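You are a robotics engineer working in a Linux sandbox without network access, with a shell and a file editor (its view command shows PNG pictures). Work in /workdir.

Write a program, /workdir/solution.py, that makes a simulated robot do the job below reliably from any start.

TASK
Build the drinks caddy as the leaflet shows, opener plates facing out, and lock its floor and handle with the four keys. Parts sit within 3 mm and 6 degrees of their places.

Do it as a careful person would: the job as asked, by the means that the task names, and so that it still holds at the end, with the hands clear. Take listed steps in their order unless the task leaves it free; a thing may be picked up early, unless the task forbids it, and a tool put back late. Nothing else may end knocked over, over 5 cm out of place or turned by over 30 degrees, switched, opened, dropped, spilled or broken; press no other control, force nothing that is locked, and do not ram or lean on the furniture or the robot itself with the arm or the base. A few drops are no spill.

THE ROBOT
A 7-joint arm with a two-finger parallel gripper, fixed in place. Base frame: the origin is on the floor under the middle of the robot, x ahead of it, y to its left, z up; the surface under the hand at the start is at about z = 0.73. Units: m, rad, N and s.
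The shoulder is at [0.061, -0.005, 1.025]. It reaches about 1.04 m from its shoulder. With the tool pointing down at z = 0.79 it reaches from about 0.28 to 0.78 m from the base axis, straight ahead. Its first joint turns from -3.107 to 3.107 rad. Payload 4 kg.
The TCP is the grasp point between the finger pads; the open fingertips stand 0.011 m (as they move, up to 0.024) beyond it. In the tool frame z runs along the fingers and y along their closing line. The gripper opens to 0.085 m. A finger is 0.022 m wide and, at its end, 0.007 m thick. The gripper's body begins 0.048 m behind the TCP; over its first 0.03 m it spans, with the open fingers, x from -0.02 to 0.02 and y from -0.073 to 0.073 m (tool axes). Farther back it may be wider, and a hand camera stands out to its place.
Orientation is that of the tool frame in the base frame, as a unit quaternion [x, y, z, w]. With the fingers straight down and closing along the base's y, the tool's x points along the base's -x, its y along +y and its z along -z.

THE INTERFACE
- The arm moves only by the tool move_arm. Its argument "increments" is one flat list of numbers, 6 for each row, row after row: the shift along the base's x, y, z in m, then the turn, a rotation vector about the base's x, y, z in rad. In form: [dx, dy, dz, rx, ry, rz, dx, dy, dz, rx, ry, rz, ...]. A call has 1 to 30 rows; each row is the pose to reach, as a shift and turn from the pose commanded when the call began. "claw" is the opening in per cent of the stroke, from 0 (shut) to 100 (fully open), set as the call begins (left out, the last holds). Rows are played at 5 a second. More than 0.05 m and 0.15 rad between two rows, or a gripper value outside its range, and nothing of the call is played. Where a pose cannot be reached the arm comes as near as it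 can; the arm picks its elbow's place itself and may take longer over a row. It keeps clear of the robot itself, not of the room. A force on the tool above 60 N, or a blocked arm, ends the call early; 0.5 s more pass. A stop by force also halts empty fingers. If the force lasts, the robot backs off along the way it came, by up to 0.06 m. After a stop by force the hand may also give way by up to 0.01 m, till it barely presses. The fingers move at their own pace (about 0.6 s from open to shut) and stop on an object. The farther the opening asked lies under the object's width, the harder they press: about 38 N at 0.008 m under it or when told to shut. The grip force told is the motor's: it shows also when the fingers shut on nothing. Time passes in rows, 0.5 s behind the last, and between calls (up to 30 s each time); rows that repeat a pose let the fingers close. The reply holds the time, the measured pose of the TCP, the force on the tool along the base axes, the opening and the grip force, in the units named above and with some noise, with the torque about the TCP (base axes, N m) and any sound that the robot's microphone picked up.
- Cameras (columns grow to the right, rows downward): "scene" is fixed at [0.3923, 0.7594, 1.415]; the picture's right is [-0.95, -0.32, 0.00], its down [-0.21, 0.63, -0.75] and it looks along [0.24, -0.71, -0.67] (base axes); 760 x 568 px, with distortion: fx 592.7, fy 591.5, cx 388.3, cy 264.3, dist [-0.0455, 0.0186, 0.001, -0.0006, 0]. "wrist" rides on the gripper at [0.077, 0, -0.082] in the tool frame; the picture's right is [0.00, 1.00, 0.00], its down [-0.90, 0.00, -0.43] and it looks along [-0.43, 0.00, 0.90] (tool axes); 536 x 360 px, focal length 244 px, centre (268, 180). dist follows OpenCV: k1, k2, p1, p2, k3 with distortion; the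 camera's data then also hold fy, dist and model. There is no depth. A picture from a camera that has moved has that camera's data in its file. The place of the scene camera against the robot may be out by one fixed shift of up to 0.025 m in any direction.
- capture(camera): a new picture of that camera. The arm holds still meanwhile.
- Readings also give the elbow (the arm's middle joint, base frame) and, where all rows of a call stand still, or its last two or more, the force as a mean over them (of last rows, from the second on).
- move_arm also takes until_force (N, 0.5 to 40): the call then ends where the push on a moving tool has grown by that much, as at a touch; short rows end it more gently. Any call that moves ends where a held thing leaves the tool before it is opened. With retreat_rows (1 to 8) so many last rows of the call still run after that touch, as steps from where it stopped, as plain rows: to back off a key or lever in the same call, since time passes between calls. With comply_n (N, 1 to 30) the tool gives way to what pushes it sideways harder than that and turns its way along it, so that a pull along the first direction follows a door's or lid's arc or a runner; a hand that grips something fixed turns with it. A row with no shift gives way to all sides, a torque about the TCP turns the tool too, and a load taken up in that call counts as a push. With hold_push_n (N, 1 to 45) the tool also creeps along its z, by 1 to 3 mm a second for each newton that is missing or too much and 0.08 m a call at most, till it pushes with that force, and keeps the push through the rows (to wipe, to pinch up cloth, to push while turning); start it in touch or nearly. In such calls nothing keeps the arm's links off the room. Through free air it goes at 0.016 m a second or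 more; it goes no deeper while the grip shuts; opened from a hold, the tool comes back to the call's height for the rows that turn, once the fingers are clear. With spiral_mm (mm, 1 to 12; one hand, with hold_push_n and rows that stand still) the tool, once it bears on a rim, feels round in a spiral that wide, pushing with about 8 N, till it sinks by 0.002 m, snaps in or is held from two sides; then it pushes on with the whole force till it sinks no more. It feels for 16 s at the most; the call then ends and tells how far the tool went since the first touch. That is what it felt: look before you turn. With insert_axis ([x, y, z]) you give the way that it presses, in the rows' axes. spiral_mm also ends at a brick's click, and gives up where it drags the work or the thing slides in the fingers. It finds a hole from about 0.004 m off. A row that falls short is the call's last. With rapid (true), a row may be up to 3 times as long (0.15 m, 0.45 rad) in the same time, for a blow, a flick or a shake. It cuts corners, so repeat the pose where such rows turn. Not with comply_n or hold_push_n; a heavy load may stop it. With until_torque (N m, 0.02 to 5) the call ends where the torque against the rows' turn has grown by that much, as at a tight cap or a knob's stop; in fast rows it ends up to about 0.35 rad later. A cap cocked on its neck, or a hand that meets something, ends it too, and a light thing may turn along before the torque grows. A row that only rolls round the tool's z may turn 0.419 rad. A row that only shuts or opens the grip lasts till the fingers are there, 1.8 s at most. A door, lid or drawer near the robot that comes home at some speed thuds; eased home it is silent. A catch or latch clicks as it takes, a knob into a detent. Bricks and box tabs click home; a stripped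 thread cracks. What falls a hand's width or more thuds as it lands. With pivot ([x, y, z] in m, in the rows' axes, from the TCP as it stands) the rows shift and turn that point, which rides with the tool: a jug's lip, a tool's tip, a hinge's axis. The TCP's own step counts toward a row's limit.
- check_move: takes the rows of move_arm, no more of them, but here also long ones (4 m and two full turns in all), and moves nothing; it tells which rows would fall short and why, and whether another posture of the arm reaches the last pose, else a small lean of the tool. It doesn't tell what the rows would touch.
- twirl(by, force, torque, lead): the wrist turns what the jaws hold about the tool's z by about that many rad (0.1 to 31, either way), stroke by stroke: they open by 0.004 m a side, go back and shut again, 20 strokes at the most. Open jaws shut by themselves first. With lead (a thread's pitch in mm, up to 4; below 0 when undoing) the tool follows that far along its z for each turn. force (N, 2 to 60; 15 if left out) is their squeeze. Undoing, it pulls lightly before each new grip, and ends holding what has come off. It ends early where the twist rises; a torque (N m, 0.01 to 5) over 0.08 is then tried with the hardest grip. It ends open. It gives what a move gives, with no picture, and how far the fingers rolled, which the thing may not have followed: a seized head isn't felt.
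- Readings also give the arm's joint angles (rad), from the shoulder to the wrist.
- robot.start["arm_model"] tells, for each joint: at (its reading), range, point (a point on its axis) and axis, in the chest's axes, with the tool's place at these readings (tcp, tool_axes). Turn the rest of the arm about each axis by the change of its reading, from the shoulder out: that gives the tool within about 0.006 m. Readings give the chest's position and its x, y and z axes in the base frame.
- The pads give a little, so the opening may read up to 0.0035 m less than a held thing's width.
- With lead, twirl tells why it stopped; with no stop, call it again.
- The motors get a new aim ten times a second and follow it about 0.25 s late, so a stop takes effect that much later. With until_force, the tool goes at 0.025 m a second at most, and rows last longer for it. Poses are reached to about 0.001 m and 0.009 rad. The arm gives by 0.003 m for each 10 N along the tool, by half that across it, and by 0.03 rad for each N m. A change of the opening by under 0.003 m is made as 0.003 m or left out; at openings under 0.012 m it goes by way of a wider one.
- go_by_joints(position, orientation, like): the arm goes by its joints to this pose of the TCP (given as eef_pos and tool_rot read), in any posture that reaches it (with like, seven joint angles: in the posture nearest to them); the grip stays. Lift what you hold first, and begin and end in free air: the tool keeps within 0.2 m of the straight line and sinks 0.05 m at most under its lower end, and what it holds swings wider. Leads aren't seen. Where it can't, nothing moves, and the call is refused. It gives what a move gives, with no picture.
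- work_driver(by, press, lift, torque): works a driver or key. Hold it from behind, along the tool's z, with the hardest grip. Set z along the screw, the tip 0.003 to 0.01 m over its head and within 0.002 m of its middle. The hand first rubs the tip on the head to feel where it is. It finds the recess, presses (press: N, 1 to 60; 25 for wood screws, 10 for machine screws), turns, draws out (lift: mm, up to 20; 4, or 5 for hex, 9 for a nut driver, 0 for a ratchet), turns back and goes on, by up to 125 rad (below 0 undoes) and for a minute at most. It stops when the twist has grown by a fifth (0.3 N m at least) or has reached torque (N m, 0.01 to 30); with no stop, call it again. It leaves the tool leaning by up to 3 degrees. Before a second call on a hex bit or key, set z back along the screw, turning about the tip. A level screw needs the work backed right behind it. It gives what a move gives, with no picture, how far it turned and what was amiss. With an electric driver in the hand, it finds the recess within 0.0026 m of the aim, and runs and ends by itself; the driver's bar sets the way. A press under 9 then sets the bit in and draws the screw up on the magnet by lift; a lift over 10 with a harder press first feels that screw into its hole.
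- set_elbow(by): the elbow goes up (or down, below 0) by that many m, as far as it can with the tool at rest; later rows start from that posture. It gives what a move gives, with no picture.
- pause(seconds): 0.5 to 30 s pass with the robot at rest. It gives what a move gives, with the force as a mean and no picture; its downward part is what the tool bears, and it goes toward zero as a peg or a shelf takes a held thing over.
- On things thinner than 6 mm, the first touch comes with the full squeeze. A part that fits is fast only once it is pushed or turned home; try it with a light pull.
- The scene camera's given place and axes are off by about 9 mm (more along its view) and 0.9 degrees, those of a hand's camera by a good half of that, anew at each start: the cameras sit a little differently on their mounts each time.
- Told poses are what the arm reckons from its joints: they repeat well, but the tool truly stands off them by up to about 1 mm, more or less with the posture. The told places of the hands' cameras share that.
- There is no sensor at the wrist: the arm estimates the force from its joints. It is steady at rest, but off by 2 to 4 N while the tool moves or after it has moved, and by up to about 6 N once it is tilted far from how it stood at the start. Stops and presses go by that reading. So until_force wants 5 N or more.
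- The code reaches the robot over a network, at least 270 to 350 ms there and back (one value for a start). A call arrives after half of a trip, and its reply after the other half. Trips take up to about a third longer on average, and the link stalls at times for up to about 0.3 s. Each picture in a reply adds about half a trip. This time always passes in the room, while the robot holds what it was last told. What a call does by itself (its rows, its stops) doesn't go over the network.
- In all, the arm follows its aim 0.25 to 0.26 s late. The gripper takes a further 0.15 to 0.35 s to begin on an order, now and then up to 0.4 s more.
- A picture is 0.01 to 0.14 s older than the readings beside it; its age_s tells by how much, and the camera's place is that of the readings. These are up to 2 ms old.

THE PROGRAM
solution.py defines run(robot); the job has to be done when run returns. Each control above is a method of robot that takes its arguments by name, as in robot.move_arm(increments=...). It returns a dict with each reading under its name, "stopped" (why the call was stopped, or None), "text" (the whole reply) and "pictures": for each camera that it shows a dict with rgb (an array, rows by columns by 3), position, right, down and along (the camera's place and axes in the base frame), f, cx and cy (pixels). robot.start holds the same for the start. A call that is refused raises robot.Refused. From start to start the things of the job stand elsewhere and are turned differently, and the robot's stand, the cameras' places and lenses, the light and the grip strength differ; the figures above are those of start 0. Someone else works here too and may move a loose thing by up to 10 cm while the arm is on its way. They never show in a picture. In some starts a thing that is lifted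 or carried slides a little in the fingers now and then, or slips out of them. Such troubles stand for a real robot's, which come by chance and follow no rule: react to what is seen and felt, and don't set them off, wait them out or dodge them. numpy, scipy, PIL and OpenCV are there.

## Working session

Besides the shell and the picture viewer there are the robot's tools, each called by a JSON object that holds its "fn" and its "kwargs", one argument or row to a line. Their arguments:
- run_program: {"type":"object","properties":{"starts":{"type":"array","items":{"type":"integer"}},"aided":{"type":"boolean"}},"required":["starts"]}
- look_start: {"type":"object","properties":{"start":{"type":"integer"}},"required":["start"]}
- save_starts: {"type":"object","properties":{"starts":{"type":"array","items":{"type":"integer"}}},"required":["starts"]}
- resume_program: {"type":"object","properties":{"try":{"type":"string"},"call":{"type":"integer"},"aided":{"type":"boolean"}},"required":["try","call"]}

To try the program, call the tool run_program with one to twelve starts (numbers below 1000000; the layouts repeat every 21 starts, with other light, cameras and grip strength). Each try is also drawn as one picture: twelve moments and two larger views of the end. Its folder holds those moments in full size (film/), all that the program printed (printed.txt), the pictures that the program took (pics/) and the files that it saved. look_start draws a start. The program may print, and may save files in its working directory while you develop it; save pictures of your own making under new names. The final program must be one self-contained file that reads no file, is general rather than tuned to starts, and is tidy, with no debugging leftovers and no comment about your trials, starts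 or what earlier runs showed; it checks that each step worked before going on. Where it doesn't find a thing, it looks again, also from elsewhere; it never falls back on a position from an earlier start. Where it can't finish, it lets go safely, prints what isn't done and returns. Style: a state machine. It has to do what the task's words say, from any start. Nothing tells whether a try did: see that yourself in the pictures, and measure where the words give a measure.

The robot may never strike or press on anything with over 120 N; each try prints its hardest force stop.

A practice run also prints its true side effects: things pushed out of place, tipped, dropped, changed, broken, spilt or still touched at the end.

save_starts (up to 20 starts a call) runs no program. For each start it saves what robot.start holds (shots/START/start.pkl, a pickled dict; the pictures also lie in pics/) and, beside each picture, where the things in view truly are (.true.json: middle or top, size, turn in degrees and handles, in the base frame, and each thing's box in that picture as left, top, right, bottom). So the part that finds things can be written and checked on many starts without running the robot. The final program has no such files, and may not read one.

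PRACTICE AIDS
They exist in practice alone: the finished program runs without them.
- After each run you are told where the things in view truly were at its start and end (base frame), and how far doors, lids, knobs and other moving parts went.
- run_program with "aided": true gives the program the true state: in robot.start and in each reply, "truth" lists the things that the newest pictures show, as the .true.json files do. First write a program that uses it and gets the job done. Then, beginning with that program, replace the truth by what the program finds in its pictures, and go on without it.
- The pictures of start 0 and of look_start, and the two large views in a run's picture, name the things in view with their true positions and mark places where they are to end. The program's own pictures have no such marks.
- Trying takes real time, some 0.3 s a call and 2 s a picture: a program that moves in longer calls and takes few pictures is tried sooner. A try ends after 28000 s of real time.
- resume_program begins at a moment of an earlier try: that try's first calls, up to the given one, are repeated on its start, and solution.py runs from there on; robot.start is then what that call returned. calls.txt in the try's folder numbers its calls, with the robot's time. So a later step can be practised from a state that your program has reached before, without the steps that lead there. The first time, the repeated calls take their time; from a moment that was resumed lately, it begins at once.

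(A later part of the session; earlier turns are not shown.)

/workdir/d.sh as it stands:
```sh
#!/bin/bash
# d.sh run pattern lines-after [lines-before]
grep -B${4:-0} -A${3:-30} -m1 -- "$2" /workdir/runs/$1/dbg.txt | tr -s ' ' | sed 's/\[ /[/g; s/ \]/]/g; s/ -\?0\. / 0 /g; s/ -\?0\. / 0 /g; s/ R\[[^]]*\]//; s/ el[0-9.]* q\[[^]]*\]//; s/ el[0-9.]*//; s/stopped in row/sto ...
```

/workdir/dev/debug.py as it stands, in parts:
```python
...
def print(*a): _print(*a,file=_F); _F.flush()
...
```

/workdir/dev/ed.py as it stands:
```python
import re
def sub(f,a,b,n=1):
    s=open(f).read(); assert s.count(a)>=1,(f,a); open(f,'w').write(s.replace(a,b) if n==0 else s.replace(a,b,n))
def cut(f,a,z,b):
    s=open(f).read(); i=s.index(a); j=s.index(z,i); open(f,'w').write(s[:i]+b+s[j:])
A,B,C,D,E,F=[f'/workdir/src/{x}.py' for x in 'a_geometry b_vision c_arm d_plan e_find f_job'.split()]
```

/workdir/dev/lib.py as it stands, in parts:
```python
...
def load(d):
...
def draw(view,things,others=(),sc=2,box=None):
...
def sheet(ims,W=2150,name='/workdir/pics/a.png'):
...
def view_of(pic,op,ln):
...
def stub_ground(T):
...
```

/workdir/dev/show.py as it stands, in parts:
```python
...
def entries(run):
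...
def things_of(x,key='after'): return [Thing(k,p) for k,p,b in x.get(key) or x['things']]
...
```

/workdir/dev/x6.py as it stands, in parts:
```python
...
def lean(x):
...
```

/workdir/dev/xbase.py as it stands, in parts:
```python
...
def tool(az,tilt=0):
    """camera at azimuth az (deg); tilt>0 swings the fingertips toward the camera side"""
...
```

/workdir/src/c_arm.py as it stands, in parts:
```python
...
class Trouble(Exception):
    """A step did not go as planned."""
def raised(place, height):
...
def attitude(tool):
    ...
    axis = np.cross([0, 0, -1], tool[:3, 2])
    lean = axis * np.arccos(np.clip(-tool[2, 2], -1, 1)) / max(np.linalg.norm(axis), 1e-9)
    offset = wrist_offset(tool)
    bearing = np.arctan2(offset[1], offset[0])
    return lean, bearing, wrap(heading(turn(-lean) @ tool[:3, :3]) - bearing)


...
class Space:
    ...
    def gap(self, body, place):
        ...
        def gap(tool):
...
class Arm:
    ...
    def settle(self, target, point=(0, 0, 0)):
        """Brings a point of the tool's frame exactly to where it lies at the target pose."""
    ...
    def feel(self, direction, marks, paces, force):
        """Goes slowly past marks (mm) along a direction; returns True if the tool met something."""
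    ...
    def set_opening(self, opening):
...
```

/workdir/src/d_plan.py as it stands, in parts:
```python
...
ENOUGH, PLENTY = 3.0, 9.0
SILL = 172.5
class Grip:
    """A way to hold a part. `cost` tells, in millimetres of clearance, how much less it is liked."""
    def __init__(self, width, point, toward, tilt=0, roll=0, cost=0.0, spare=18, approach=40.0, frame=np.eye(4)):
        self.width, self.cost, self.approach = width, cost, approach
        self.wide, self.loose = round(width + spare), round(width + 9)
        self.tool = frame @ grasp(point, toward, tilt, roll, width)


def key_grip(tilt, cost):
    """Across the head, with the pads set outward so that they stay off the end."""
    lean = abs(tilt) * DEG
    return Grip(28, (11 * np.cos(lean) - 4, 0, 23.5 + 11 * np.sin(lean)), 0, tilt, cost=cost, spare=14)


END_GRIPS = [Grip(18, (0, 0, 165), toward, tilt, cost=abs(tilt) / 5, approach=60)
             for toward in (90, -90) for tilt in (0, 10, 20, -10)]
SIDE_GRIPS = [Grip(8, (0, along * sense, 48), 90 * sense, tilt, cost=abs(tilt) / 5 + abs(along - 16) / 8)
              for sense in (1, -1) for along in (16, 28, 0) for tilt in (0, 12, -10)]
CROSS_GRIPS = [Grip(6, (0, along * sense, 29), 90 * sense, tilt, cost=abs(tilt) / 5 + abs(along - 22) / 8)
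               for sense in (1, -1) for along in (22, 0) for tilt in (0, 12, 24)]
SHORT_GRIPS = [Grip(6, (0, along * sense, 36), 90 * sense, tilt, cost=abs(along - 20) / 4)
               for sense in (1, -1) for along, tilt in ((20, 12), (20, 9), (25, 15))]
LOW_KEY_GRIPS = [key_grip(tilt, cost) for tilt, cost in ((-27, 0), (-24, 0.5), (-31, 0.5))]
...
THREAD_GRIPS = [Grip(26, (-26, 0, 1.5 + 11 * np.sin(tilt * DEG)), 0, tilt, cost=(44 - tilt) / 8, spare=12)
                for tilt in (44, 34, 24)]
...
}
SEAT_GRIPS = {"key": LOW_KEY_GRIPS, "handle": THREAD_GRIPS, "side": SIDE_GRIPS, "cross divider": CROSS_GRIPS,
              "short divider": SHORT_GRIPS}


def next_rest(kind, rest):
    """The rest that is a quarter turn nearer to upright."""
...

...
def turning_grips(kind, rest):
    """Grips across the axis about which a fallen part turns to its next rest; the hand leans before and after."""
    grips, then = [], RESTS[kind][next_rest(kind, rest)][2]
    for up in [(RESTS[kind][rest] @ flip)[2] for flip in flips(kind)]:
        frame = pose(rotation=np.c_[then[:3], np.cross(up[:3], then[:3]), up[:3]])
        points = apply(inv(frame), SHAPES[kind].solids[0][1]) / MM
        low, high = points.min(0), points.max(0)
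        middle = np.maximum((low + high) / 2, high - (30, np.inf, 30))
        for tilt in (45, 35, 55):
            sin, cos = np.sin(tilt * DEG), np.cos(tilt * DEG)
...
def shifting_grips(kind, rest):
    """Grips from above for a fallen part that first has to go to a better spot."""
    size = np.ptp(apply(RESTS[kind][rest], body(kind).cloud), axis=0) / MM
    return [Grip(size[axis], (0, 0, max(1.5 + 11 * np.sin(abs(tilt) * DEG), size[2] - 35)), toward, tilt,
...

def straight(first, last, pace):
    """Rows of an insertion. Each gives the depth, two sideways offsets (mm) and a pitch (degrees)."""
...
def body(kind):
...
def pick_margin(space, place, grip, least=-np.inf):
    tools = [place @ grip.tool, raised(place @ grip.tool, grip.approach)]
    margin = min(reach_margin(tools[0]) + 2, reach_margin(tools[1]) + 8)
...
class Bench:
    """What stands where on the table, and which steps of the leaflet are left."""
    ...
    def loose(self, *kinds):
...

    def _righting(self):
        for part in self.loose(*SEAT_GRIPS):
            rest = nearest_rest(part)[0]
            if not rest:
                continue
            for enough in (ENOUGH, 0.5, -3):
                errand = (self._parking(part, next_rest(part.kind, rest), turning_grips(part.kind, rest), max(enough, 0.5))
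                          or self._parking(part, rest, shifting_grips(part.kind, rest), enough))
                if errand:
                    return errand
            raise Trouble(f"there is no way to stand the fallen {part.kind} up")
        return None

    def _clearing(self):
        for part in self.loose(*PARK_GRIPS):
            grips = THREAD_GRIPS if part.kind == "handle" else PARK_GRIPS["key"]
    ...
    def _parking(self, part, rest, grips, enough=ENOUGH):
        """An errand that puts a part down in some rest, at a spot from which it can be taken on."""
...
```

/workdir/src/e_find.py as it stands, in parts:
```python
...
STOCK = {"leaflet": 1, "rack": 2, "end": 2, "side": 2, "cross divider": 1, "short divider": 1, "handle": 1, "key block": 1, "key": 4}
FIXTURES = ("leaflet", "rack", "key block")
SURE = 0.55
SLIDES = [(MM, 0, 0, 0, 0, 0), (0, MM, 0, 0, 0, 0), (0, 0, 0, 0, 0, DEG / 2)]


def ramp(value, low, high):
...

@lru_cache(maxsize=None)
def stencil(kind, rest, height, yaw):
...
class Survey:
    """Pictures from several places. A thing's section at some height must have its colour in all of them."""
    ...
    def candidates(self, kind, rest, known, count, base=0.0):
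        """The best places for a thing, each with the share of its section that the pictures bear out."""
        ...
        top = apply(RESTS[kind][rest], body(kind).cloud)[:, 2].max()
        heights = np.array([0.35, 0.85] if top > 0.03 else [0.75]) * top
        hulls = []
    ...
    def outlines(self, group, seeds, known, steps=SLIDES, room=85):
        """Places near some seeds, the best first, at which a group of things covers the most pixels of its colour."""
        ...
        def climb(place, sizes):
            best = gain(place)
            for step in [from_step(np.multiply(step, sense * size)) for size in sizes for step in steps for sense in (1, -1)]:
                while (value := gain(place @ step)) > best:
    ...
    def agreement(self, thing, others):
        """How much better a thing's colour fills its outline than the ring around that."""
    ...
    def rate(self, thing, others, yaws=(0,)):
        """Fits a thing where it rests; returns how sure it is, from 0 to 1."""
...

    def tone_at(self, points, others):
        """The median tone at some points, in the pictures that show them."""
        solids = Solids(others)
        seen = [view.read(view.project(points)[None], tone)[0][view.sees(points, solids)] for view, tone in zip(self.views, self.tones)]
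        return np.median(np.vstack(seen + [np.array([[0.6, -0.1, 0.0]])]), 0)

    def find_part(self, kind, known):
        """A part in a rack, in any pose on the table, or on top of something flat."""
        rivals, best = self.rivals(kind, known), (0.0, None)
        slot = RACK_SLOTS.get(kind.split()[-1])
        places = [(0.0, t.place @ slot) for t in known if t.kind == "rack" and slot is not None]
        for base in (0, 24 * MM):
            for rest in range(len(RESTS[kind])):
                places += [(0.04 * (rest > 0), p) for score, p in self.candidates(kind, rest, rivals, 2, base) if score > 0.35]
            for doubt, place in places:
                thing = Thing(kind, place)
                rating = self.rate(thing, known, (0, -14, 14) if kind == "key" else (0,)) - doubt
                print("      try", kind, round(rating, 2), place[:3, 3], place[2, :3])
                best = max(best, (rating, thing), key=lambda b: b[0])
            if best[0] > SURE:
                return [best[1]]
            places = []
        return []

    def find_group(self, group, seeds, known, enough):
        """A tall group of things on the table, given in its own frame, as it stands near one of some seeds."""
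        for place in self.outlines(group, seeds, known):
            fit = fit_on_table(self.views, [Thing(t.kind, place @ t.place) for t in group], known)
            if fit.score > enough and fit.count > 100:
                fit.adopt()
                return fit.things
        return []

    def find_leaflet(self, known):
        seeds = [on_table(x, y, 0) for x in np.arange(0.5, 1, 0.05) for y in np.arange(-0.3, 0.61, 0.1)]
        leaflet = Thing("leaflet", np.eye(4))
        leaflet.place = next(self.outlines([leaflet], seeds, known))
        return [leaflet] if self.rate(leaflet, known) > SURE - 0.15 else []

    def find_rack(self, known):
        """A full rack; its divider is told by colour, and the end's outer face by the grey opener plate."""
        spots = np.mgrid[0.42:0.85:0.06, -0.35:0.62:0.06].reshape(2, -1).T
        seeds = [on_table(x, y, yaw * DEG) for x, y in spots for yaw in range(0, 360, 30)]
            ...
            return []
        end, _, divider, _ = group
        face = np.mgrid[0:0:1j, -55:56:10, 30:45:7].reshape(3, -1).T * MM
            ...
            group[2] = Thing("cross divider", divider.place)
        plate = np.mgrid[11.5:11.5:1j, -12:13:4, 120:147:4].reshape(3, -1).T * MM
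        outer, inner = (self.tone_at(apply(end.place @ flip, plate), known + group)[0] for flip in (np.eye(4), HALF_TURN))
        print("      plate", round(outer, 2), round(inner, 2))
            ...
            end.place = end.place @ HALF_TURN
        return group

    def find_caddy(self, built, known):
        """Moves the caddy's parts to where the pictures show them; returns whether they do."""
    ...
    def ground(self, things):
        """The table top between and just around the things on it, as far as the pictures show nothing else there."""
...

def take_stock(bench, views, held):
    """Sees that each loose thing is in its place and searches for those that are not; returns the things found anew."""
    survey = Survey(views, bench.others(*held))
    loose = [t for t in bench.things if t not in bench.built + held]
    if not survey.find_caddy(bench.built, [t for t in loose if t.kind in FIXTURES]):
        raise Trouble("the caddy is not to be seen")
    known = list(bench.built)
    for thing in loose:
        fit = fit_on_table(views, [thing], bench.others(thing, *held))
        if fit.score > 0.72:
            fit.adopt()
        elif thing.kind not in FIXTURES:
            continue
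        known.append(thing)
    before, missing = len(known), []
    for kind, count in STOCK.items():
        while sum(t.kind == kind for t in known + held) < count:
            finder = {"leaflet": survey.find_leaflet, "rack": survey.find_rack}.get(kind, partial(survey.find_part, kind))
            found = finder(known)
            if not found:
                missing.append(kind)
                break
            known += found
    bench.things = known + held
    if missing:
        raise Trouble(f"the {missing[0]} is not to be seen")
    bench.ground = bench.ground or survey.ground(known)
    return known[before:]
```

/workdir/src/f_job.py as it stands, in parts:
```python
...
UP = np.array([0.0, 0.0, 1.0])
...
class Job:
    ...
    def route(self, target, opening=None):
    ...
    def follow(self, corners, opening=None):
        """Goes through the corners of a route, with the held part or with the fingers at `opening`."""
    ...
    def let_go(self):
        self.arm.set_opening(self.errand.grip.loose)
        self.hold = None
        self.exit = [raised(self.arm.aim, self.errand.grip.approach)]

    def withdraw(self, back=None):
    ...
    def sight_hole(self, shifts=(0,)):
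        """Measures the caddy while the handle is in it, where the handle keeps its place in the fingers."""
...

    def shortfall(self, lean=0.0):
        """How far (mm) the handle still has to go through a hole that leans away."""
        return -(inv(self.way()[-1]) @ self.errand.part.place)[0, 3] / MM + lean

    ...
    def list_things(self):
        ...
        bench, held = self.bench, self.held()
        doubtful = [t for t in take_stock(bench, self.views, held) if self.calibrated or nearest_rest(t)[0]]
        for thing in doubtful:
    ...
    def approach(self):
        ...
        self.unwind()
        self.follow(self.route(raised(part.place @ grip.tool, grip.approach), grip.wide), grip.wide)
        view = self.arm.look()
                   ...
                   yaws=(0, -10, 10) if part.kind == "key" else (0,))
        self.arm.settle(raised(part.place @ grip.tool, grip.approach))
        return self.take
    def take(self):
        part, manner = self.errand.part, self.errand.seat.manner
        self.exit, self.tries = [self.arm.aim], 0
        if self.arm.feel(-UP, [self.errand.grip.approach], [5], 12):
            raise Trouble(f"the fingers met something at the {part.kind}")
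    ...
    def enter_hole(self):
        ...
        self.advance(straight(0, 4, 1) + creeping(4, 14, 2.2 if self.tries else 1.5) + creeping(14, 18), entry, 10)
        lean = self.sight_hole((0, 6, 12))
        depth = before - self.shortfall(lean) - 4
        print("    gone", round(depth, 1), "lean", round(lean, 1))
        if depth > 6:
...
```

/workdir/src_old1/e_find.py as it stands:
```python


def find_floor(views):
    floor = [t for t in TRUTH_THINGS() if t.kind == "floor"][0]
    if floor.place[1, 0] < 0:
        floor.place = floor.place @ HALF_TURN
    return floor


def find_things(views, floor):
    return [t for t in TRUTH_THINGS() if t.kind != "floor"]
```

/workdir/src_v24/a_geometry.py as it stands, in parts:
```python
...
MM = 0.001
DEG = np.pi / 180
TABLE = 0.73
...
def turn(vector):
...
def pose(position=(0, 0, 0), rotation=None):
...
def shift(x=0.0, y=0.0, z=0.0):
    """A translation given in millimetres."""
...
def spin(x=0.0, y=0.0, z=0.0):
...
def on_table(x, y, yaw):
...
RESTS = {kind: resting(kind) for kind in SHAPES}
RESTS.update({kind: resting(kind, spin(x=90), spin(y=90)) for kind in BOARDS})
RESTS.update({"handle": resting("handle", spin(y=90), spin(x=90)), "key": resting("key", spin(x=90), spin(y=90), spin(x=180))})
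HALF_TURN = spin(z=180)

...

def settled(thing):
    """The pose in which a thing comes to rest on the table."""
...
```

```bash
cd /workdir/dev && cat > e15.py <<'EOF'
from ed import *
sub(E,'''heights = np.array([0.35, 0.85] if top > 0.03 else [0.75]) * top''','''heights = np.array([0.5, 0.75] if top > 0.1 else [0.35, 0.85] if top > 0.03 else [0.75]) * top''')
EOF
python e15.py; cat > k5.py <<'EOF'
from lib import *
S=pickle.load(open('surveys2.pkl','rb')); names=list(S)[int(sys.argv[1])::2]
for d in names:
    s=S[d]; ln=Lens(); ln.mount,ln.zoom=s['mount'],s['zoom']
    V=[view_of(p,o,ln) for p,o in s['pics']]; T=[Thing(*t) for t in s['things']]
    sv=Survey(V,T[:1]); o=d[9:]
    for k in (0,1):
        known=T[:2+4*k]; c=sv.candidates('end',0,known,30,8*MM); e=T[2+4*k]
        r=[(i,float(a)) for i,(a,p) in enumerate(c) if np.linalg.norm(p[:2,3]-e.place[:2,3])<0.04]
        o+=f' {r[0][0]}:{r[0][1]:.2f}' if r else ' none'
    print(o,end=' | ')
EOF
export OMP_NUM_THREADS=1; (timeout 560 python k5.py 0 > k30.txt 2>&1 & timeout 560 python k5.py 1 > k31.txt 2>&1; wait); cat k30.txt k31.txt
```

```text
105 25:0.34 11:0.36 | 107 none none | 109 23:0.36 none | 111 8:0.37 none | 113 none none | 115 16:0.35 2:0.41 | 117 none 17:0.30 | 119 0:0.52 26:0.28 | 122 none 7:0.35 | 124 none 12:0.33 | 127 10:0.42 3:0.41 | 129 1:0.51 2:0.49 | 131 0:0.54 0:0.44 | 133 7:0.46 0:0.70 | 135 0:0.50 5:0.38 | 137 0:0.62 0:0.58 | 139 0:0.59 0:0.49 | 141 0:0.53 1:0.43 | 143 3:0.48 0:0.58 | 145 0:0.55 0:0.46 | 148 0:0.57 0:0.52 | 149 3:0.53 0:0.58 | 151 0:0.70 0:0.50 | 153 0:0.67 1:0.42 | 155 0:0.54 0:0.46 | 157 3:0.49 1:0.50 | 106 7:0.38 9:0.32 | 108 4:0.44 12:0.35 | 110 11:0.37 none | 112 18:0.37 none | 114 7:0.41 none | 116 11:0.38 none | 118 15:0.36 none | 121 29:0.33 24:0.33 | 123 18:0.35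 none | 126 18:0.36 14:0.34 | 128 0:0.52 0:0.52 | 130 0:0.68 0:0.51 | 132 0:0.67 0:0.49 | 134 0:0.56 0:0.48 | 136 1:0.49 0:0.50 | 138 1:0.52 4:0.46 | 140 0:0.53 0:0.48 | 142 2:0.51 0:0.55 | 144 2:0.48 0:0.51 | 147 0:0.69 0:0.50 | 146 6:0.47 2:0.54 | 150 1:0.52 1:0.50 | 152 0:0.54 0:0.44 | 154 0:0.63 1:0.53 | 156 0:0.53 1:0.46 | 
```

```bash
cd /workdir/dev && cp ../src/e_find.py /tmp/e_keep.py && export OMP_NUM_THREADS=1; for pen in "-0.6" "-1"; do sed -i "s/(0, 0.5, 1), (-[0-9.]*, 0, 1))/(0, 0.5, 1), ($pen, 0, 1))/" ../src/e_find.py; (timeout 280 python k3.py 0 > k30.txt 2>&1 & timeout 280 python k3.py 1 > k31.txt 2>&1; wait); echo pen $pen; cat k30.txt k31.txt | grep -c '|.*|'; cat k30.txt k31.txt | grep -E 'NONE|BAD|Error| [5-9]s| [0-9][0-9]s'; done
```

```text
pen -0.6
50
start122 | 0.95 n1822 1mm 1d cross | 0.96 n1368 1mm 0d short 5s
start133 | 0.95 n1691 1mm 0d cross | 0.93 n1210 0mm 0d short 5s
start135 | 0.92 n1746 1mm 0d cross | 0.93 n1368 0mm 0d short 5s
start137 | 0.93 n1610 1mm 0d cross | 0.95 n1500 0mm 0d short 5s
start139 | 0.94 n2134 0mm 0d cross | 0.93 n1157 0mm 0d short 5s
start141 | 0.93 n1561 0mm 0d short | 0.93 n1138 0mm 0d cross 5s
start143 | 0.94 n1850 0mm 0d cross | 0.94 n1355 0mm 0d short 5s
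start155 | 0.95 n1890 0mm 0d cross | 0.96 n1232 0mm 0d short 5s
start157 | 0.94 n2063 1mm 0d cross | 0.94 n1494 0mm 0d short 5s
start136 | 0.96 n2076 0mm 0d cross | 0.97 n1483 0mm 0d short 5s
start138 | 0.95 n1800 1mm 0d cross | 0.94 n1615 1mm 0d short 5s
start142 | 0.89 n1801 2mm 0d cross NONE 10s
start152 | 0.93 n1417 0mm 0d short | 0.91 n1649 0mm 0d cross 5s
start156 | 0.95 n1766 0mm 0d cross | 0.94 n1368 0mm 0d short 5s
pen -1
50
start105 | 0.91 n2019 1mm 0d cross | 0.93 n1327 1mm 0d short 5s
start109 | 0.92 n1420 1mm 0d cross | 0.93 n1442 0mm 0d short 5s
start111 | 0.96 n1558 0mm 1d short | 0.95 n1038 1mm 0d cross 5s
start113 | 0.93 n1889 0mm 1d cross | 0.94 n1225 0mm 0d short 5s
start115 | 0.95 n2005 0mm 0d cross | 0.96 n1408 1mm 0d short 5s
start117 | 0.95 n1848 2mm 0d cross | 0.95 n1584 1mm 0d short 5s
start119 | 0.93 n1516 1mm 0d cross | 0.95 n1208 1mm 0d short 5s
start122 | 0.95 n1822 1mm 1d cross | 0.96 n1368 1mm 0d short 5s
start124 | 0.96 n1199 1mm 0d short | 0.96 n1280 1mm 0d cross 5s
start129 | 0.96 n1451 0mm 0d cross | 0.96 n1160 0mm 0d short 5s
start131 | 0.96 n1420 0mm 0d short | 0.94 n1625 0mm 0d cross 5s
start133 | 0.95 n1691 1mm 0d cross | 0.93 n1210 0mm 0d short 5s
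start135 | 0.93 n1368 0mm 0d short | 0.92 n1746 1mm 0d cross 6s
start137 | 0.93 n1610 1mm 0d cross | 0.95 n1500 0mm 0d short 5s
start139 | 0.94 n2134 0mm 0d cross | 0.93 n1157 0mm 0d short 5s
start141 | 0.93 n1561 0mm 0d short | 0.93 n1138 0mm 0d cross 5s
start110 | 0.95 n1447 1mm 1d short | 0.92 n1627 1mm 0d cross 5s
start112 | 0.95 n1674 1mm 0d cross | 0.94 n1231 1mm 0d short 5s
start114 | 0.94 n1790 0mm 0d cross | 0.93 n1417 0mm 0d short 5s
start116 | 0.93 n1572 0mm 0d cross | 0.95 n1490 0mm 0d short 5s
start121 | 0.92 n1692 1mm 0d cross | 0.89 n1162 1mm 0d short 5s
start123 | 0.95 n1771 1mm 0d short | 0.94 n952 1mm 0d cross 5s
start126 | 0.94 n2068 1mm 0d cross | 0.93 n1366 1mm 0d short 6s
start128 | 0.96 n1872 1mm 0d cross | 0.98 n1127 0mm 0d short 5s
start130 | 0.94 n1493 1mm 0d short | 0.93 n1383 1mm 0d cross 5s
start132 | 0.96 n1542 1mm 0d short | 0.92 n1064 1mm 0d cross 5s
start134 | 0.94 n1914 1mm 0d cross | 0.95 n1235 1mm 0d short 5s
start136 | 0.96 n2075 0mm 0d cross | 0.97 n1483 0mm 0d short 5s
start138 | 0.95 n1800 1mm 0d cross | 0.94 n1615 1mm 0d short 5s
start140 | 0.93 n1545 1mm 0d cross | 0.95 n1164 0mm 0d short 5s
start142 | 0.89 n1801 2mm 0d cross NONE 9s
```

```bash
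cd /workdir/dev && cat > e16.py <<'EOF'
from ed import *
cut(E,'''        spots = np.mgrid[0.42:0.85:0.06''','''        end, _, divider, _ = group''','''        full = [Thing(kind, shift(52) @ RACK_SLOTS[kind.split()[-1]]) for kind in ("end", "side", "short divider")]
        full.append(Thing("rack", shift(52)))
        likely = [place[:2, 3] for _, place in self.candidates("end", 0, known, 12, 8 * MM)]
        for spots in (likely, np.mgrid[0.42:0.85:0.06, -0.35:0.62:0.06].reshape(2, -1).T):
            group = self.find_group(full, [on_table(x, y, yaw * DEG) for x, y in spots for yaw in range(0, 360, 30)], known, 0.7)
            if group:
                break
        else:
            return []
''')
EOF
python e16.py;  export OMP_NUM_THREADS=1; (timeout 280 python k3.py 0 > k30.txt 2>&1 & timeout 280 python k3.py 1 > k31.txt 2>&1; wait); cat k30.txt k31.txt | grep -c '|.*|'; cat k30.txt k31.txt | grep -E 'NONE|BAD|Error| [7-9]s| [0-9][0-9]s'
```

```text
51
```

```bash
cd /workdir && for d in runs/0[12]*; do [ -f $d/dbg.txt ] && awk -v d=$(basename $d) '/^==/{e=$0; sub(/: .*/,"",e); n=0; s=""} /^  (lift|carry|align|park|insert|stand_end|reseat)/{s=s" "$1} / move /{if(s!=""){m=$0; sub(/.* move /,"",m); sub(/ R\[.*/,"",m); gsub(/ +/," ",m); last=m; s=s"."}} /not in the fingers/{print d, e, "|", s, "|", last}' $d/dbg.txt; done | cut -c1-190
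```

```text
011_start1 == right end |  carry... align.......... insert. | 18 [10.21 48.95 -0.09 0. 0. 0. ] u8 -> [0.5466, -0.0026, 0.9545] F[-0.9, -2.3, 7.5] T[-0.62, -0.13, 0.03] w22.0 el1.39 
011_start1 == right end |  carry... align.......... insert. | 18 [10.21 48.95 -0.09 0. 0. 0. ] u8 -> [0.5466, -0.0026, 0.9545] F[-0.9, -2.3, 7.5] T[-0.62, -0.13, 0.03] w22.0 el1.39 
024_start145 == key's spot on the table |  | 14 [ 0.13 -143.53 0.01 0.05 0.06 100.04] -> [0.2694, 0.3786, 0.8526]
024_start145 == key's spot on the table |  | 4 [ 0. 0. 40. 0. 0. -0.] -> [0.357, 0.437, 0.802]
```

```bash
cd /workdir && grep -H "!! trouble" runs/01[5-9]*/dbg.txt runs/02*/dbg.txt | sed 's|runs/||; s|/dbg.txt:!! trouble in||' | uniq -c | cut -c1-120 | grep -v "approach"; W=130 ./d.sh 024_start147 "== far side" 32 | grep -E "^\[|^[a-z_]*$|!!" | cut -c1-120
```

```text
      1 015_start1 insert : the right floor key stops 19 mm short
      1 015_start14 insert : the right floor key stops 20 mm short
      1 015_start16 insert : the right floor key stops 21 mm short
      1 015_start4 insert : the left floor key stops 21 mm short
      1 016_start22 carry : the arm did not get to its pose (None)
      1 016_start25 insert : the left floor key stops 24 mm short
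      1 016_start35 insert : the far side stops 51 mm short
      1 016_start37 insert : the near side stops 41 mm short
      1 017_start35 check : the floor is not where it was
      1 017_start47 carry : the arm did not get to its pose (stopped in row 18: the held thing left the tool; the comman
      1 017_start58 check : the floor is not where it was
      1 019_start35 thread : the handle binds in the first end
      1 019_start58 insert : the right floor key does not go in
      1 019_start64 carry : the arm did not get to its pose (stopped in row 5: the held thing left the tool; the command
      1 019_start67 insert : the floor is not where it was
      1 021_start105 stand_end : the end meets something above the table
      1 021_start107 park : the key does not meet the table
      4 021_start107 recover : the arm did not get to its pose (None)
      1 021_start108 insert : the floor is not where it was
      3 021_start108 recover : the arm did not get to its pose (None)
      1 021_start109 stand_end : the end meets something above the table
      1 021_start110 reseat : the side does not meet the table
      4 021_start110 recover : the arm did not get to its pose (None)
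      1 021_start111 choose : there is no way to bring the right end to its place
      1 021_start113 insert : the floor is not where it was
      2 021_start114 choose : there is no way to bring the right end to its place
      3 021_start114 recover : the arm did not get to its pose (None)
      1 021_start115 insert : the floor is not where it was
      1 021_start115 reseat : the short divider is not where it was
      1 021_start116 insert : the floor is not where it was
      1 022_start117 reseat : the arm did not get to its pose (None)
      1 022_start118 carry : the arm did not get to its pose (stopped in row 6: the held thing left the tool; the comman
      1 022_start119 carry : the arm did not get to its pose (stopped in row 6: the held thing left the tool; the comman
      1 022_start123 carry : the arm did not get to its pose (stopped in row 5: the held thing left the tool; the comman
      1 022_start124 lift : the arm did not get to its pose (stopped in row 3: the held thing left the tool; the command
      1 022_start126 lift : the arm did not get to its pose (stopped in row 3: the held thing left the tool; the command
      1 022_start126 align : the floor is not where it was
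      1 022_start126 reseat : the short divider does not meet the table
      1 023_start130 leave : the key is not where it was
      1 023_start132 insert : the short divider does not go in
      1 023_start133 carry : the arm did not get to its pose (stopped in row 8: the held thing left the tool; the comman
      1 023_start133 list_things : the key is not to be seen
      1 023_start135 carry : the arm did not get to its pose (stopped in row 1: the held thing left the tool; the comman
     10 023_start135 list_things : the short divider is not to be seen
      1 023_start137 reseat : the arm did not get to its pose (None)
      1 024_start142 park : the key does not meet the table
      2 024_start142 carry : the arm did not get to its pose (None)
      1 024_start142 enter_hole : the caddy is not where it was
      5 024_start142 gauge : the handle does not come to the middle
      1 024_start144 list_things : the key is not to be seen
      1 024_start144 enter_hole : the caddy is not where it was
      1 024_start145 carry : the arm did not get to its pose (stopped in row 9: the held thing left the tool; the comman
      1 024_start145 park : the key does not meet the table
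      1 024_start145 set_down : the key does not meet the table
      1 024_start145 leave : the key is not where it was
      2 024_start145 take : the key is not in the fingers
      1 024_start147 carry : the arm did not get to its pose (stopped in row 5: the held thing left the tool; the comman
      6 024_start147 choose : there is no way to stand the fallen side up
      1 024_start148 carry : the arm did not get to its pose (stopped in row 2: the held thing left the tool; the comman
     10 024_start148 list_things : the end is not to be seen
     10 028_start146 list_things : the end is not to be seen
      1 028_start152 reseat : the cross divider meets something above the table
[177] 335s m4 [-0.2 -0.5 167.9 -0.1 0.0 0.0] -> [0.6438, 0.0224, 0.9897] F[0.1, -0.5, 1.3] w36.6 
[178] 337s m1 [0. 0 0 0 0 0.] c31 -> [0.6438, 0.0226, 0.9902] F[0.1, 0.5, 1.6] w25.9 
[179] 340s m9 [-33.2 350.9 0.2 -25.0 -12.1 54.0] -> [0.6099, 0.3738, 0.9901] F[1.0, 2.2, 1.7] w25.9 
[180] 341s m4 [26.4 17.7 -139.8 -0.0 0.0 0.0] -> [0.6366, 0.3908, 0.8504] F[-1.7, 1.2, 0.2] w25.9 
[181] picture 41
[182] 343s m1 [-0. 0.4 0.0 0 0 0.] -> [0.636, 0.3924, 0.8509] F[-2.4, -0.1, 0.4] w25.9 
take
[183] 346s m8 [0. 0 -40. 0 0 0.] u12 -> [0.636, 0.3919, 0.8102] F[0.3, 2.3, 3.6] w25.9 
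[184] 347s m1 [0. 0 0 0 0 0.] c0 -> [0.6361, 0.3921, 0.8109] F[0.4, 2.3, 3.8] w8.1 
lift
[185] 348s m3 [0. 0 35. 0 0 0.] -> [0.6362, 0.3924, 0.845] F[0.3, 1.3, 1.2] w8.1 
carry
[186] 350s m7 [-45.4 -30.4 196.8 0.0 -0.0 -0.0] -> [0.6107, 0.3745, 0.9595] F[-1.0, 1.7, 2.2] w0.0 stop 5: the held thin
!! trouble in carry : the arm did not get to its pose (stop 5: the held thing left the tool; the commanded pose is now t
recover
[187] 351s m1 [0. 0 0 0 0 0.] c0 -> [0.6106, 0.3745, 0.9592] F[-1.0, 0.3, 1.8] w0.0 
[188] 353s m1 [0. 0 0 0 0 0.] c20 -> [0.6106, 0.3745, 0.9591] F[-1.1, 0.4, 1.7] w16.6 
[189] 354s m5 [0. 0 40. 0 0 -0.] -> [0.6103, 0.3743, 0.9994] F[-0.3, 2.0, 0.6] w16.6 
search
[190] 356s m2 [-19.7 -13.3 44.9 -0.1 0.1 0.] -> [0.5908, 0.3611, 1.0436] F[-1.2, 1.6, 1.6] w16.6 
[191] 357s m1 [0. 0 0 0 0 0.] c35 -> [0.5909, 0.3608, 1.0443] F[-1.2, 0.8, 2.0] w30.0 
[192] 360s m7 [-145.6 -211.0 0.2 -8.6 -24.4 36.4] -> [0.4454, 0.1494, 1.0445] F[-1.1, 3.6, 1.2] w30.0 
[193] picture 42
[194] 364s m8 [-0.0 -319.8 -0.0 -0.0 0.0 -0.0] -> [0.4453, -0.1686, 1.0441] F[-0.2, 1.8, 4.0] w30.0 
[195] 366s m1 [-0.0 -0.4 0.0 0 -0.0 0.] -> [0.4449, -0.1704, 1.0444] F[0.6, 2.0, 3.2] w30.0 
[196] picture 43
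[197] 369s m5 [180.0 0.1 0 0 0.0 -0.] -> [0.6249, -0.1703, 1.0457] F[0.1, 3.3, 1.4] w30.0 
[198] 370s m1 [0.0 0.0 -0.3 0.0 0.0 -0.0] -> [0.6249, -0.1702, 1.0455] F[0.1, 3.3, 1.4] w30.0 
[199] picture 44
[200] 374s m8 [0.0 320.0 0.5 0.0 -0.0 -0.0] -> [0.6251, 0.1492, 1.0447] F[-0.4, 1.6, 2.7] w30.0 
[201] picture 45
```

```bash
cd /workdir && for d in runs/01[7-9]* runs/02*; do [ -f $d/dbg.txt ] && awk -v d=$(basename $d) '/^==/{e=$0; sub(/: .*/,"",e); n=0; t0=""} /c0 ->/{t0=$2+0; n=0} / move /{n++; l=$0} /!! trouble.*held thing left/{m=l; sub(/.* move /,"",m); sub(/ R\[.*/,"",m); gsub(/ +/," ",m); split(l,a," "); print d, e, "| call", n-1, "after", a[2]-t0, "s |", m, substr($0,index($0,"row"),7)}' $d/dbg.txt; done | cut -c1-190
```

```text
017_start47 == key's spot on the table | call 3 after 7 s | 18 [-56.54 -81.92 0. 0.05 0.07 131.96] -> [0.4482, 0.0886, 0.8397] row 18:
019_start64 == right floor key | call 3 after 5 s | 13 [ 98.68 -347.43 0.06 0.01 -0.09 7.81] -> [0.4634, 0.1865, 1.019] row 5: 
022_start118 == left floor key | call 3 after 4 s | 8 [150.1 -88.18 0.09 -0.51 -0.12 50.27] -> [0.536, 0.2133, 0.8397] row 6: 
022_start119 == left floor key | call 3 after 5 s | 26 [ 61.01 505.65 72.14 11.38 2.64 -177.07] -> [0.4339, -0.0413, 0.8977] row 6: 
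022_start123 == left handle key | call 3 after 6 s | 6 [-35.47 -49.22 0. -0.01 0.02 -38.95] -> [0.5259, 0.4025, 1.0058] row 5: 
022_start124 == key's spot on the table | call 1 after 1 s | 3 [ 0. 0. 35. -0. -0. -0.] -> [0.4756, -0.0503, 0.8125] row 3: 
022_start126 == handle's spot on the table | call 1 after 2 s | 3 [ 0. 0. 35. 0. 0. 0.] -> [0.8007, 0.083, 0.7964] row 3: 
023_start133 == handle's first end | call 2 after 4 s | 8 [ -7.02 2.01 224.39 -0.13 -0.02 -0.02] -> [0.7017, 0.0188, 1.0165] row 8: 
023_start135 == cross divider | call 2 after 2 s | 8 [ 0.18 0.24 218.83 -0.12 0.03 -0.04] -> [0.566, 0.2733, 0.8398] row 1: 
024_start145 == right floor key | call 3 after 7 s | 11 [ -85.92 -303.24 -0.09 0.15 -0.1 -31.34] -> [0.5388, 0.0749, 1.0189] row 9: 
024_start147 == far side | call 2 after 3 s | 7 [-45.42 -30.43 196.86 0.05 -0.02 -0.06] -> [0.6107, 0.3745, 0.9595] row 5: 
024_start148 == right end | call 2 after 4 s | 2 [-0.03 0.15 39.72 -0.04 -0.06 -0.01] -> [0.6135, -0.1246, 1.0019] row 2: 
```

```bash
cd /workdir/dev && cp -r ../src ../src_v28 && cat > e17.py <<'EOF'
from ed import *
# geometry
cut(A,'RESTS.update({kind: resting(kind, spin(x=90), spin(y=90)) for kind in BOARDS})','HALF_TURN =','''RESTS.update({kind: resting(kind, spin(x=90), spin(y=90), spin(x=180)) for kind in BOARDS + ("key",)})
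RESTS.update({"handle": resting("handle", spin(y=90), spin(x=90)), "end": resting("end", spin(y=90), spin(y=-90))})
# For each rest, the one that is a quarter turn nearer to upright.
NEXT_REST = {"key": (0, 0, 0, 2), "handle": (0, 0, 1), "end": (0, 0, 0), **{kind: (0, 0, 1, 1) for kind in BOARDS}}
''')
sub(A,'''def settled(thing):''','''def lean(thing, rest):
    """The angle in degrees by which a thing is tipped out of one of its rests."""
    return min(np.arccos(np.clip((RESTS[thing.kind][rest] @ flip)[2, :3] @ thing.place[2, :3], -1, 1)) for flip in flips(thing.kind)) / DEG


def is_fallen(thing):
    return lean(thing, 0) > 5


def settled(thing):''')
sub(C,'''    lean = axis * np.arccos(np.clip(-tool[2, 2], -1, 1)) / max(np.linalg.norm(axis), 1e-9)''','''    slant = axis * np.arccos(np.clip(-tool[2, 2], -1, 1)) / max(np.linalg.norm(axis), 1e-9)''')
sub(C,'return lean, bearing, wrap(heading(turn(-lean) @ tool[:3, :3]) - bearing)','return slant, bearing, wrap(heading(turn(-slant) @ tool[:3, :3]) - bearing)')
sub(C,'lean_a','slant_a',0); sub(C,'lean_b','slant_b',0)
sub(D,'''    lean = abs(tilt) * DEG
    return Grip(28, (11 * np.cos(lean) - 4, 0, 23.5 + 11 * np.sin(lean)), 0, tilt, cost=cost, spare=14)''','''    return Grip(28, (11 * np.cos(tilt * DEG) - 4, 0, 23.5 + 11 * np.sin(abs(tilt) * DEG)), 0, tilt, cost=cost, spare=14)''')
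sub(F,'''    def shortfall(self, lean=0.0):''','''    def shortfall(self, away=0.0):''')
sub(F,'''[0, 3] / MM + lean''','''[0, 3] / MM + away''')
sub(F,'''        lean = self.sight_hole((0, 6, 12))
        depth = before - self.shortfall(lean) - 4
        print("    gone", round(depth, 1), "lean", round(lean, 1))''','''        depth = before - self.shortfall(self.sight_hole((0, 6, 12))) - 4
        print("    gone", round(depth, 1))''')
# grips
sub(D,'''        self.wide, self.loose = round(width + spare), round(width + 9)
        self.tool = frame @ grasp(point, toward, tilt, roll, width)
''','''        self.wide, self.loose = round(width + spare), round(width + min(spare, 9))
        self.tool = frame @ grasp(point, toward, tilt, roll, width)
        self.start = frame @ shift(z=approach) @ inv(frame) @ self.tool
''')
sub(D,'''SEAT_GRIPS = {"key": LOW_KEY_GRIPS, "handle": THREAD_GRIPS, "side": SIDE_GRIPS, "cross divider": CROSS_GRIPS,
              "short divider": SHORT_GRIPS}''','''SEAT_GRIPS = {"key": LOW_KEY_GRIPS, "handle": THREAD_GRIPS, "end": END_GRIPS, "side": SIDE_GRIPS,
              "cross divider": CROSS_GRIPS, "short divider": SHORT_GRIPS}''')
cut(D,'def next_rest(kind, rest):','@lru_cache','')
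sub(D,'''    """Grips across the axis about which a fallen part turns to its next rest; the hand leans before and after."""
    grips, then = [], RESTS[kind][next_rest(kind, rest)][2]
''','''    """Grips across the axis about which a fallen part turns to its next rest; the hand leans before and after.

    An end is too wide for that, and is taken by the bar over its hole."""
    if kind == "end":
        frame = shift(z=SILL + 29.4) @ pose(rotation=RESTS[kind][rest][:3, :3].T)
        return [Grip(20.3, (0, 0, -7.5), toward, spare=7, frame=frame) for toward in (90, -90)]
    grips, then = [], RESTS[kind][NEXT_REST[kind][rest]][2]
''')
cut(D,'''    size = np.ptp(apply(RESTS[kind][rest], body(kind).cloud), axis=0) / MM''','def straight(','''    if kind == "end":
        return turning_grips(kind, rest) if rest else END_GRIPS
    size, grips = np.ptp(apply(RESTS[kind][rest], body(kind).cloud), axis=0) / MM, []
    for axis, toward in ((1, 0), (1, 180), (0, 90), (0, -90)):
        for along in (0, 0.28, -0.28) if size[1 - axis] > 100 else (0,):
            for tilt in (0, 20, -20) if size[axis] < 75 else ():
                point = np.r_[np.roll((along * size[1 - axis], 0), 1 - axis), max(1.5 + 11 * np.sin(abs(tilt) * DEG), size[2] - 24)]
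                grips.append(Grip(size[axis], point, toward, tilt, cost=abs(tilt) / 8 + size[axis] / 20 + 6 * abs(along),
                                  spare=12, frame=inv(RESTS[kind][rest])))
    return grips


''')
sub(D,'''    tools = [place @ grip.tool, raised(place @ grip.tool, grip.approach)]''','''    tools = [place @ grip.tool, place @ grip.start]''')
cut(D,'''    def _righting(self):''','''    def _clearing(self):''','''    def _righting(self):
        fallen = [part for part in self.loose(*SEAT_GRIPS) if is_fallen(part)]
        for enough in (ENOUGH, 0.5, -3):
            for part in sorted(fallen, key=lambda t: -Solids([t]).cloud[:, 2].mean()):
                rests = sorted(range(len(RESTS[part.kind])), key=partial(lean, part))
                for rest in [rest for rest in rests if lean(part, rest) < 75]:
                    errand = (rest and self._parking(part, NEXT_REST[part.kind][rest], turning_grips(part.kind, rest), max(enough, 0.5))
                              or self._parking(part, rest, shifting_grips(part.kind, rest), enough))
                    if errand:
                        return errand
        if fallen:
            raise Trouble(f"there is no way to stand the fallen {fallen[0].kind} up")
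        return None

''')
# job
sub(F,'''        self.follow(self.route(raised(part.place @ grip.tool, grip.approach), grip.wide), grip.wide)''','''        self.follow(self.route(part.place @ grip.start, grip.wide), grip.wide)''')
sub(F,'''        self.arm.settle(raised(part.place @ grip.tool, grip.approach))''','''        self.arm.settle(part.place @ grip.start)''')
sub(F,'''        part, manner = self.errand.part, self.errand.seat.manner
        self.exit, self.tries = [self.arm.aim], 0
        if self.arm.feel(-UP, [self.errand.grip.approach], [5], 12):''','''        part, grip, manner = self.errand.part, self.errand.grip, self.errand.seat.manner
        self.exit, self.tries = [self.arm.aim], 0
        direction = step_between(part.place @ grip.start, part.place @ grip.tool)[:3] / (grip.approach * MM)
        if self.arm.feel(direction, [grip.approach], [5], 12):''')
sub(F,'''        self.arm.set_opening(self.errand.grip.loose)
        self.hold = None
        self.exit = [raised(self.arm.aim, self.errand.grip.approach)]
''','''        """Opens the fingers a little. Their way out is up, or straight back if one is over the other."""
        grip, aim = self.errand.grip, self.arm.aim
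        self.arm.set_opening(grip.loose)
        self.hold = None
        self.exit = [aim @ shift(z=-grip.approach) if abs(aim[2, 1]) > 0.5 else raised(aim, grip.approach)]
''')
sub(F,'if self.calibrated or nearest_rest(t)[0]]','if self.calibrated or is_fallen(t)]')
# finding
sub(E,'''SLIDES = [(MM, 0, 0, 0, 0, 0), (0, MM, 0, 0, 0, 0), (0, 0, 0, 0, 0, DEG / 2)]
''','''TUMBLES = np.diag([MM] * 3 + [DEG / 2] * 3)
SLIDES = TUMBLES[[0, 1, 5]]
''')
sub(E,'from_step(np.multiply(step, sense * size))','from_step(step * sense * size)')
cut(E,'    def tone_at(self, points, others):','    def find_group(','''    def tone_at(self, points, others):
        """The median tone at some points, in the pictures that show them; NaN if none does."""
        solids = Solids(others)
        seen = np.vstack([view.read(view.project(points)[None], tone)[0][view.sees(points, solids)]
                          for view, tone in zip(self.views, self.tones)])
        return np.median(seen, 0) if len(seen) > 5 else np.full(3, np.nan)

    def face_out(self, end, others):
        """Turns an end's pose round if the grey opener plate is on the other face."""
        plate = np.mgrid[11.5:11.5:1j, -12:13:4, 120:147:4].reshape(3, -1).T * MM
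        wood = np.mgrid[9.5:9.5:1j, -30:31:60, 104:147:3].reshape(3, -1).T * MM
        greyness = [np.subtract(*(self.tone_at(apply(end.place @ flip, points), others + [end])[0] for points in (wood, plate)))
                    for flip in (np.eye(4), HALF_TURN)]
        print("      plate", np.round(greyness, 2))
        if np.argmax(np.nan_to_num(greyness, nan=0.2)):
            end.place = end.place @ HALF_TURN

    def find_part(self, kind, known):
        """A part in a rack, in any rest on the table or on top of something flat, or leaning on other things."""
        rivals, slot = self.rivals(kind, known), RACK_SLOTS.get(kind.split()[-1])
        places = [(0.0, t.place @ slot) for t in known if t.kind == "rack" and slot is not None]
        best, seeds = (0.0, None), []
        for base in (0, 24 * MM):
            for rest in range(len(RESTS[kind])):
                found = self.candidates(kind, rest, rivals, 2, base)
                places += [(0.04 * (rest > 0), place) for score, place in found if score > 0.35]
                seeds += found
            for doubt, place in places:
                thing = Thing(kind, place)
                rating = self.rate(thing, known, (0, -14, 14) if kind == "key" else (0,)) - doubt
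                print("      try", kind, round(rating, 2), place[:3, 3], place[2, :3])
                best = max(best, (rating, thing), key=lambda b: b[0])
            if best[0] > (SURE if kind == "key" else CERTAIN):
                break
            places = []
        if best[0] < CERTAIN and kind != "key":
            best = max(best, self.find_leaning(kind, [place for _, place in seeds], known), key=lambda b: b[0])
        if best[0] < SURE:
            return []
        if kind == "end":
            self.face_out(best[1], known)
        return [best[1]]

    def find_leaning(self, kind, places, known):
        """The rating and the pose of a part that lies in any way near one of some places."""
        cloud, others = body(kind).cloud, Solids(known)
        centre = pose((cloud.min(0) + cloud.max(0)) / 2)
        tips = [(0, 0)] + [(size * x, size * y) for size in (20, 45) for x, y in ((1, 0), (-1, 0), (0, 1), (0, -1))]
        seeds = [stepped(place @ centre, np.r_[0, 0, 0.01, place[:3, 1] * a * DEG + place[:3, 2] * b * DEG]) for place in places for a, b in tips]
        best = (0.0, None)
        for frame in self.outlines([Thing(kind, inv(centre))], seeds, known, TUMBLES, 15):
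            thing = Thing(kind, frame @ inv(centre))
            for search in ({0: 8, 4: 6, 5: 6}, {1: 6, 2: 6, 3: 4}, {0: 4, 4: 3, 5: 3}):
                fit = Fit(self.views, [thing], others, thing.place @ centre, [3] * 6, search)
                thing = fit.moved()[0]
            sunk = max(TABLE - Solids([thing]).cloud[:, 2].min(), -others.gap(body(kind), thing.place)) / MM
            rating = (fit.score + self.agreement(thing, known)) / 2 - 0.06 - 0.3 * ramp(sunk, 3, 15)
            print("      try", kind, round(rating, 2), round(fit.score, 2), fit.count, round(sunk), thing.place[:3, 3], thing.place[2, :3])
            best = max(best, (rating, thing), key=lambda b: b[0])
        return best

''')
sub(E,'SURE = 0.55\n','SURE, CERTAIN = 0.55, 0.78\n')
cut(E,'''        plate = np.mgrid[11.5:11.5:1j, -12:13:4, 120:147:4].reshape(3, -1).T * MM
        outer, inner''','''        return group
''','''        self.face_out(end, known + group[1:])
''')
cut(E,'def take_stock(bench, views, held):','NOTHING' if 0 else '''    bench.ground = bench.ground or''','''def take_stock(bench, views, held):
    """Searches for the things that are missing, and for those that are not in their places; returns the things found anew."""
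    survey, anew = Survey(views, bench.others(*held)), []

    def search():
        for kind, count in STOCK.items():
            finder = {"leaflet": survey.find_leaflet, "rack": survey.find_rack}.get(kind, partial(survey.find_part, kind))
            while sum(t.kind == kind for t in bench.things) < count and (found := finder(bench.others(*held))):
                bench.things += found
                anew.extend(found)

    search()
    if not survey.find_caddy(bench.built, bench.others(*bench.built, *held)):
        raise Trouble("the caddy is not to be seen")
    before = len(bench.things)
    for thing in bench.others(*bench.built, *held, *anew):
        fit = fit_on_table(views, [thing], bench.others(thing, *held))
        if fit.score > 0.72:
            fit.adopt()
        elif thing.kind not in FIXTURES and fit.count > 20:
            bench.things.remove(thing)
    if len(bench.things) < before:
        search()
    for kind, count in STOCK.items():
        if sum(t.kind == kind for t in bench.things) < count:
            raise Trouble(f"the {kind} is not to be seen")
''')
sub(E,'''    bench.ground = bench.ground or survey.ground(known)
    return known[before:]''','''    bench.ground = bench.ground or survey.ground(bench.things)
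    return anew''')
EOF
python e17.py; cat > k6.py <<'EOF'
from show import *
def stock(run,a,b,gone=None,show=True):
    L=entries(run); x=L[a]; ln=Lens(); ln.mount=x['mount']; ln.zoom=x['zoom']
    V=[View(e['picture'],e['opening'],ln) for e in L[a:b+1]]
    B=Bench(); B.things=things_of(x,'things'); B.built=[t for t,e in zip(B.things,x['things']) if e[2]]; B.ground=stub_ground(B.things)
    t0=time.time()
    try: new=take_stock(B,V,[])
    except Trouble as t: print('TROUBLE',t); new=[]
    print(run,[(t.kind,t.place[:3,3].round(3).tolist(),nearest_rest(t)[0],round(lean(t,nearest_rest(t)[0]))) for t in new],f'{time.time()-t0:.0f}s')
    return B,V,new
if __name__=='__main__':
    ims=[]
    for a in sys.argv[1:]:
        r,i,j=a.split(':'); B,V,new=stock(r,int(i),int(j))
        if new:
            c=Solids(new[:1]).cloud
            for v in sorted(V,key=lambda v:-v.sees(c).sum())[:3]:
                u=v.project(c).mean(0); x0,y0=int(np.clip(u[0]-120,0,296)),int(np.clip(u[1]-100,0,160))
                ims.append(draw(v,new,B.others(*new),box=(x0,y0,x0+240,y0+200)))
    if ims: sheet(ims,W=1460)
EOF
OMP_NUM_THREADS=1 python k6.py 024_start147:42:47 024_start148:16:21 2>&1 | cut -c1-150
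```

```text
      try side 0.13 [0.62 0.4  0.74] [0. 0. 1.]
      try side 0.35 [ 0.65 -0.19  0.74] [0. 0. 1.]
      try side 0.27 [0.67 0.39 0.8 ] [0. 1. 0.]
      try side 0.27 [0.67 0.37 0.8 ] [0. 1. 0.]
      try side 0.5 [0.69 0.33 0.73] [-1.  0.  0.]
      try side 0.47 [0.7  0.31 0.73] [-1.  0.  0.]
      try side 0.21 [ 0.53 -0.27  0.75] [0. 0. 1.]
      try side 0.14 [ 0.69 -0.35  0.83] [0. 1. 0.]
      try side 0.22 [0.69 0.38 0.83] [0. 1. 0.]
      try side 0.63 [0.68 0.33 0.76] [-1.  0.  0.]
      try side 0.52 [0.69 0.31 0.76] [-1.  0.  0.]
      try side 0.18 [ 0.53 -0.27  0.83] [ 0.  0. -1.]
      try side 0.9 0.93 419 2 [0.68 0.33 0.75] [-0.88  0.24  0.41]
      try side 0.8 0.74 416 2 [0.74 0.36 0.78] [-0.88 -0.24 -0.4 ]
      try side 0.9 0.93 419 2 [0.68 0.33 0.75] [-0.88  0.24  0.41]
      try side 0.9 0.93 419 2 [0.68 0.33 0.75] [-0.88  0.24  0.41]
      try side 0.9 0.93 419 2 [0.68 0.33 0.75] [-0.88  0.24  0.41]
      try side 0.9 0.93 419 2 [0.68 0.33 0.75] [-0.88  0.24  0.41]
      try side 0.9 0.93 419 2 [0.68 0.33 0.75] [-0.88  0.24  0.41]
      try side 0.9 0.93 419 2 [0.68 0.33 0.75] [-0.88  0.24  0.41]
      try side 0.9 0.93 419 2 [0.68 0.33 0.75] [-0.88  0.24  0.41]
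      try side 0.9 0.93 419 2 [0.68 0.33 0.75] [-0.88  0.24  0.41]
      try side 0.9 0.93 414 2 [0.68 0.33 0.75] [-0.88  0.24  0.4 ]
      try side 0.8 0.74 417 2 [0.74 0.36 0.78] [-0.88 -0.24 -0.4 ]
      try side 0.32 0.58 281 34 [0.69 0.34 0.72] [-0.76 -0.23  0.6 ]
      try side 0.9 0.93 419 2 [0.68 0.33 0.75] [-0.88  0.24  0.41]
024_start147 [('side', [0.68, 0.332, 0.751], 2, 28)] 13s
      try end 0.14 [ 0.61 -0.12  0.74] [0. 0. 1.]
      try end 0.09 [0.49 0.38 0.74] [0. 0. 1.]
      try end 0.15 [ 0.64 -0.03  0.73] [0. 0. 1.]
      try end 0.12 [ 0.6  -0.09  0.73] [0. 0. 1.]
      try end 0.57 [ 0.62 -0.13  0.74] [-1.  0.  0.]
      try end 0.39 [ 0.61 -0.12  0.74] [-1.  0.  0.]
      try end 0.56 [ 0.62 -0.13  0.74] [1. 0. 0.]
      try end 0.38 [ 0.61 -0.12  0.74] [1. 0. 0.]
      try end 0.22 [0.65 0.06 0.75] [0. 0. 1.]
      try end 0.22 [0.65 0.04 0.75] [0. 0. 1.]
      try end 0.88 [ 0.61 -0.13  0.77] [-1.  0.  0.]
      try end 0.47 [ 0.61 -0.12  0.77] [-1.  0.  0.]
      try end 0.88 [ 0.61 -0.13  0.76] [1. 0. 0.]
      try end 0.46 [ 0.61 -0.12  0.76] [1. 0. 0.]
      plate [ nan 0.66]
024_start148 [('end', [0.616, -0.129, 0.766], 2, 0)] 8s
```

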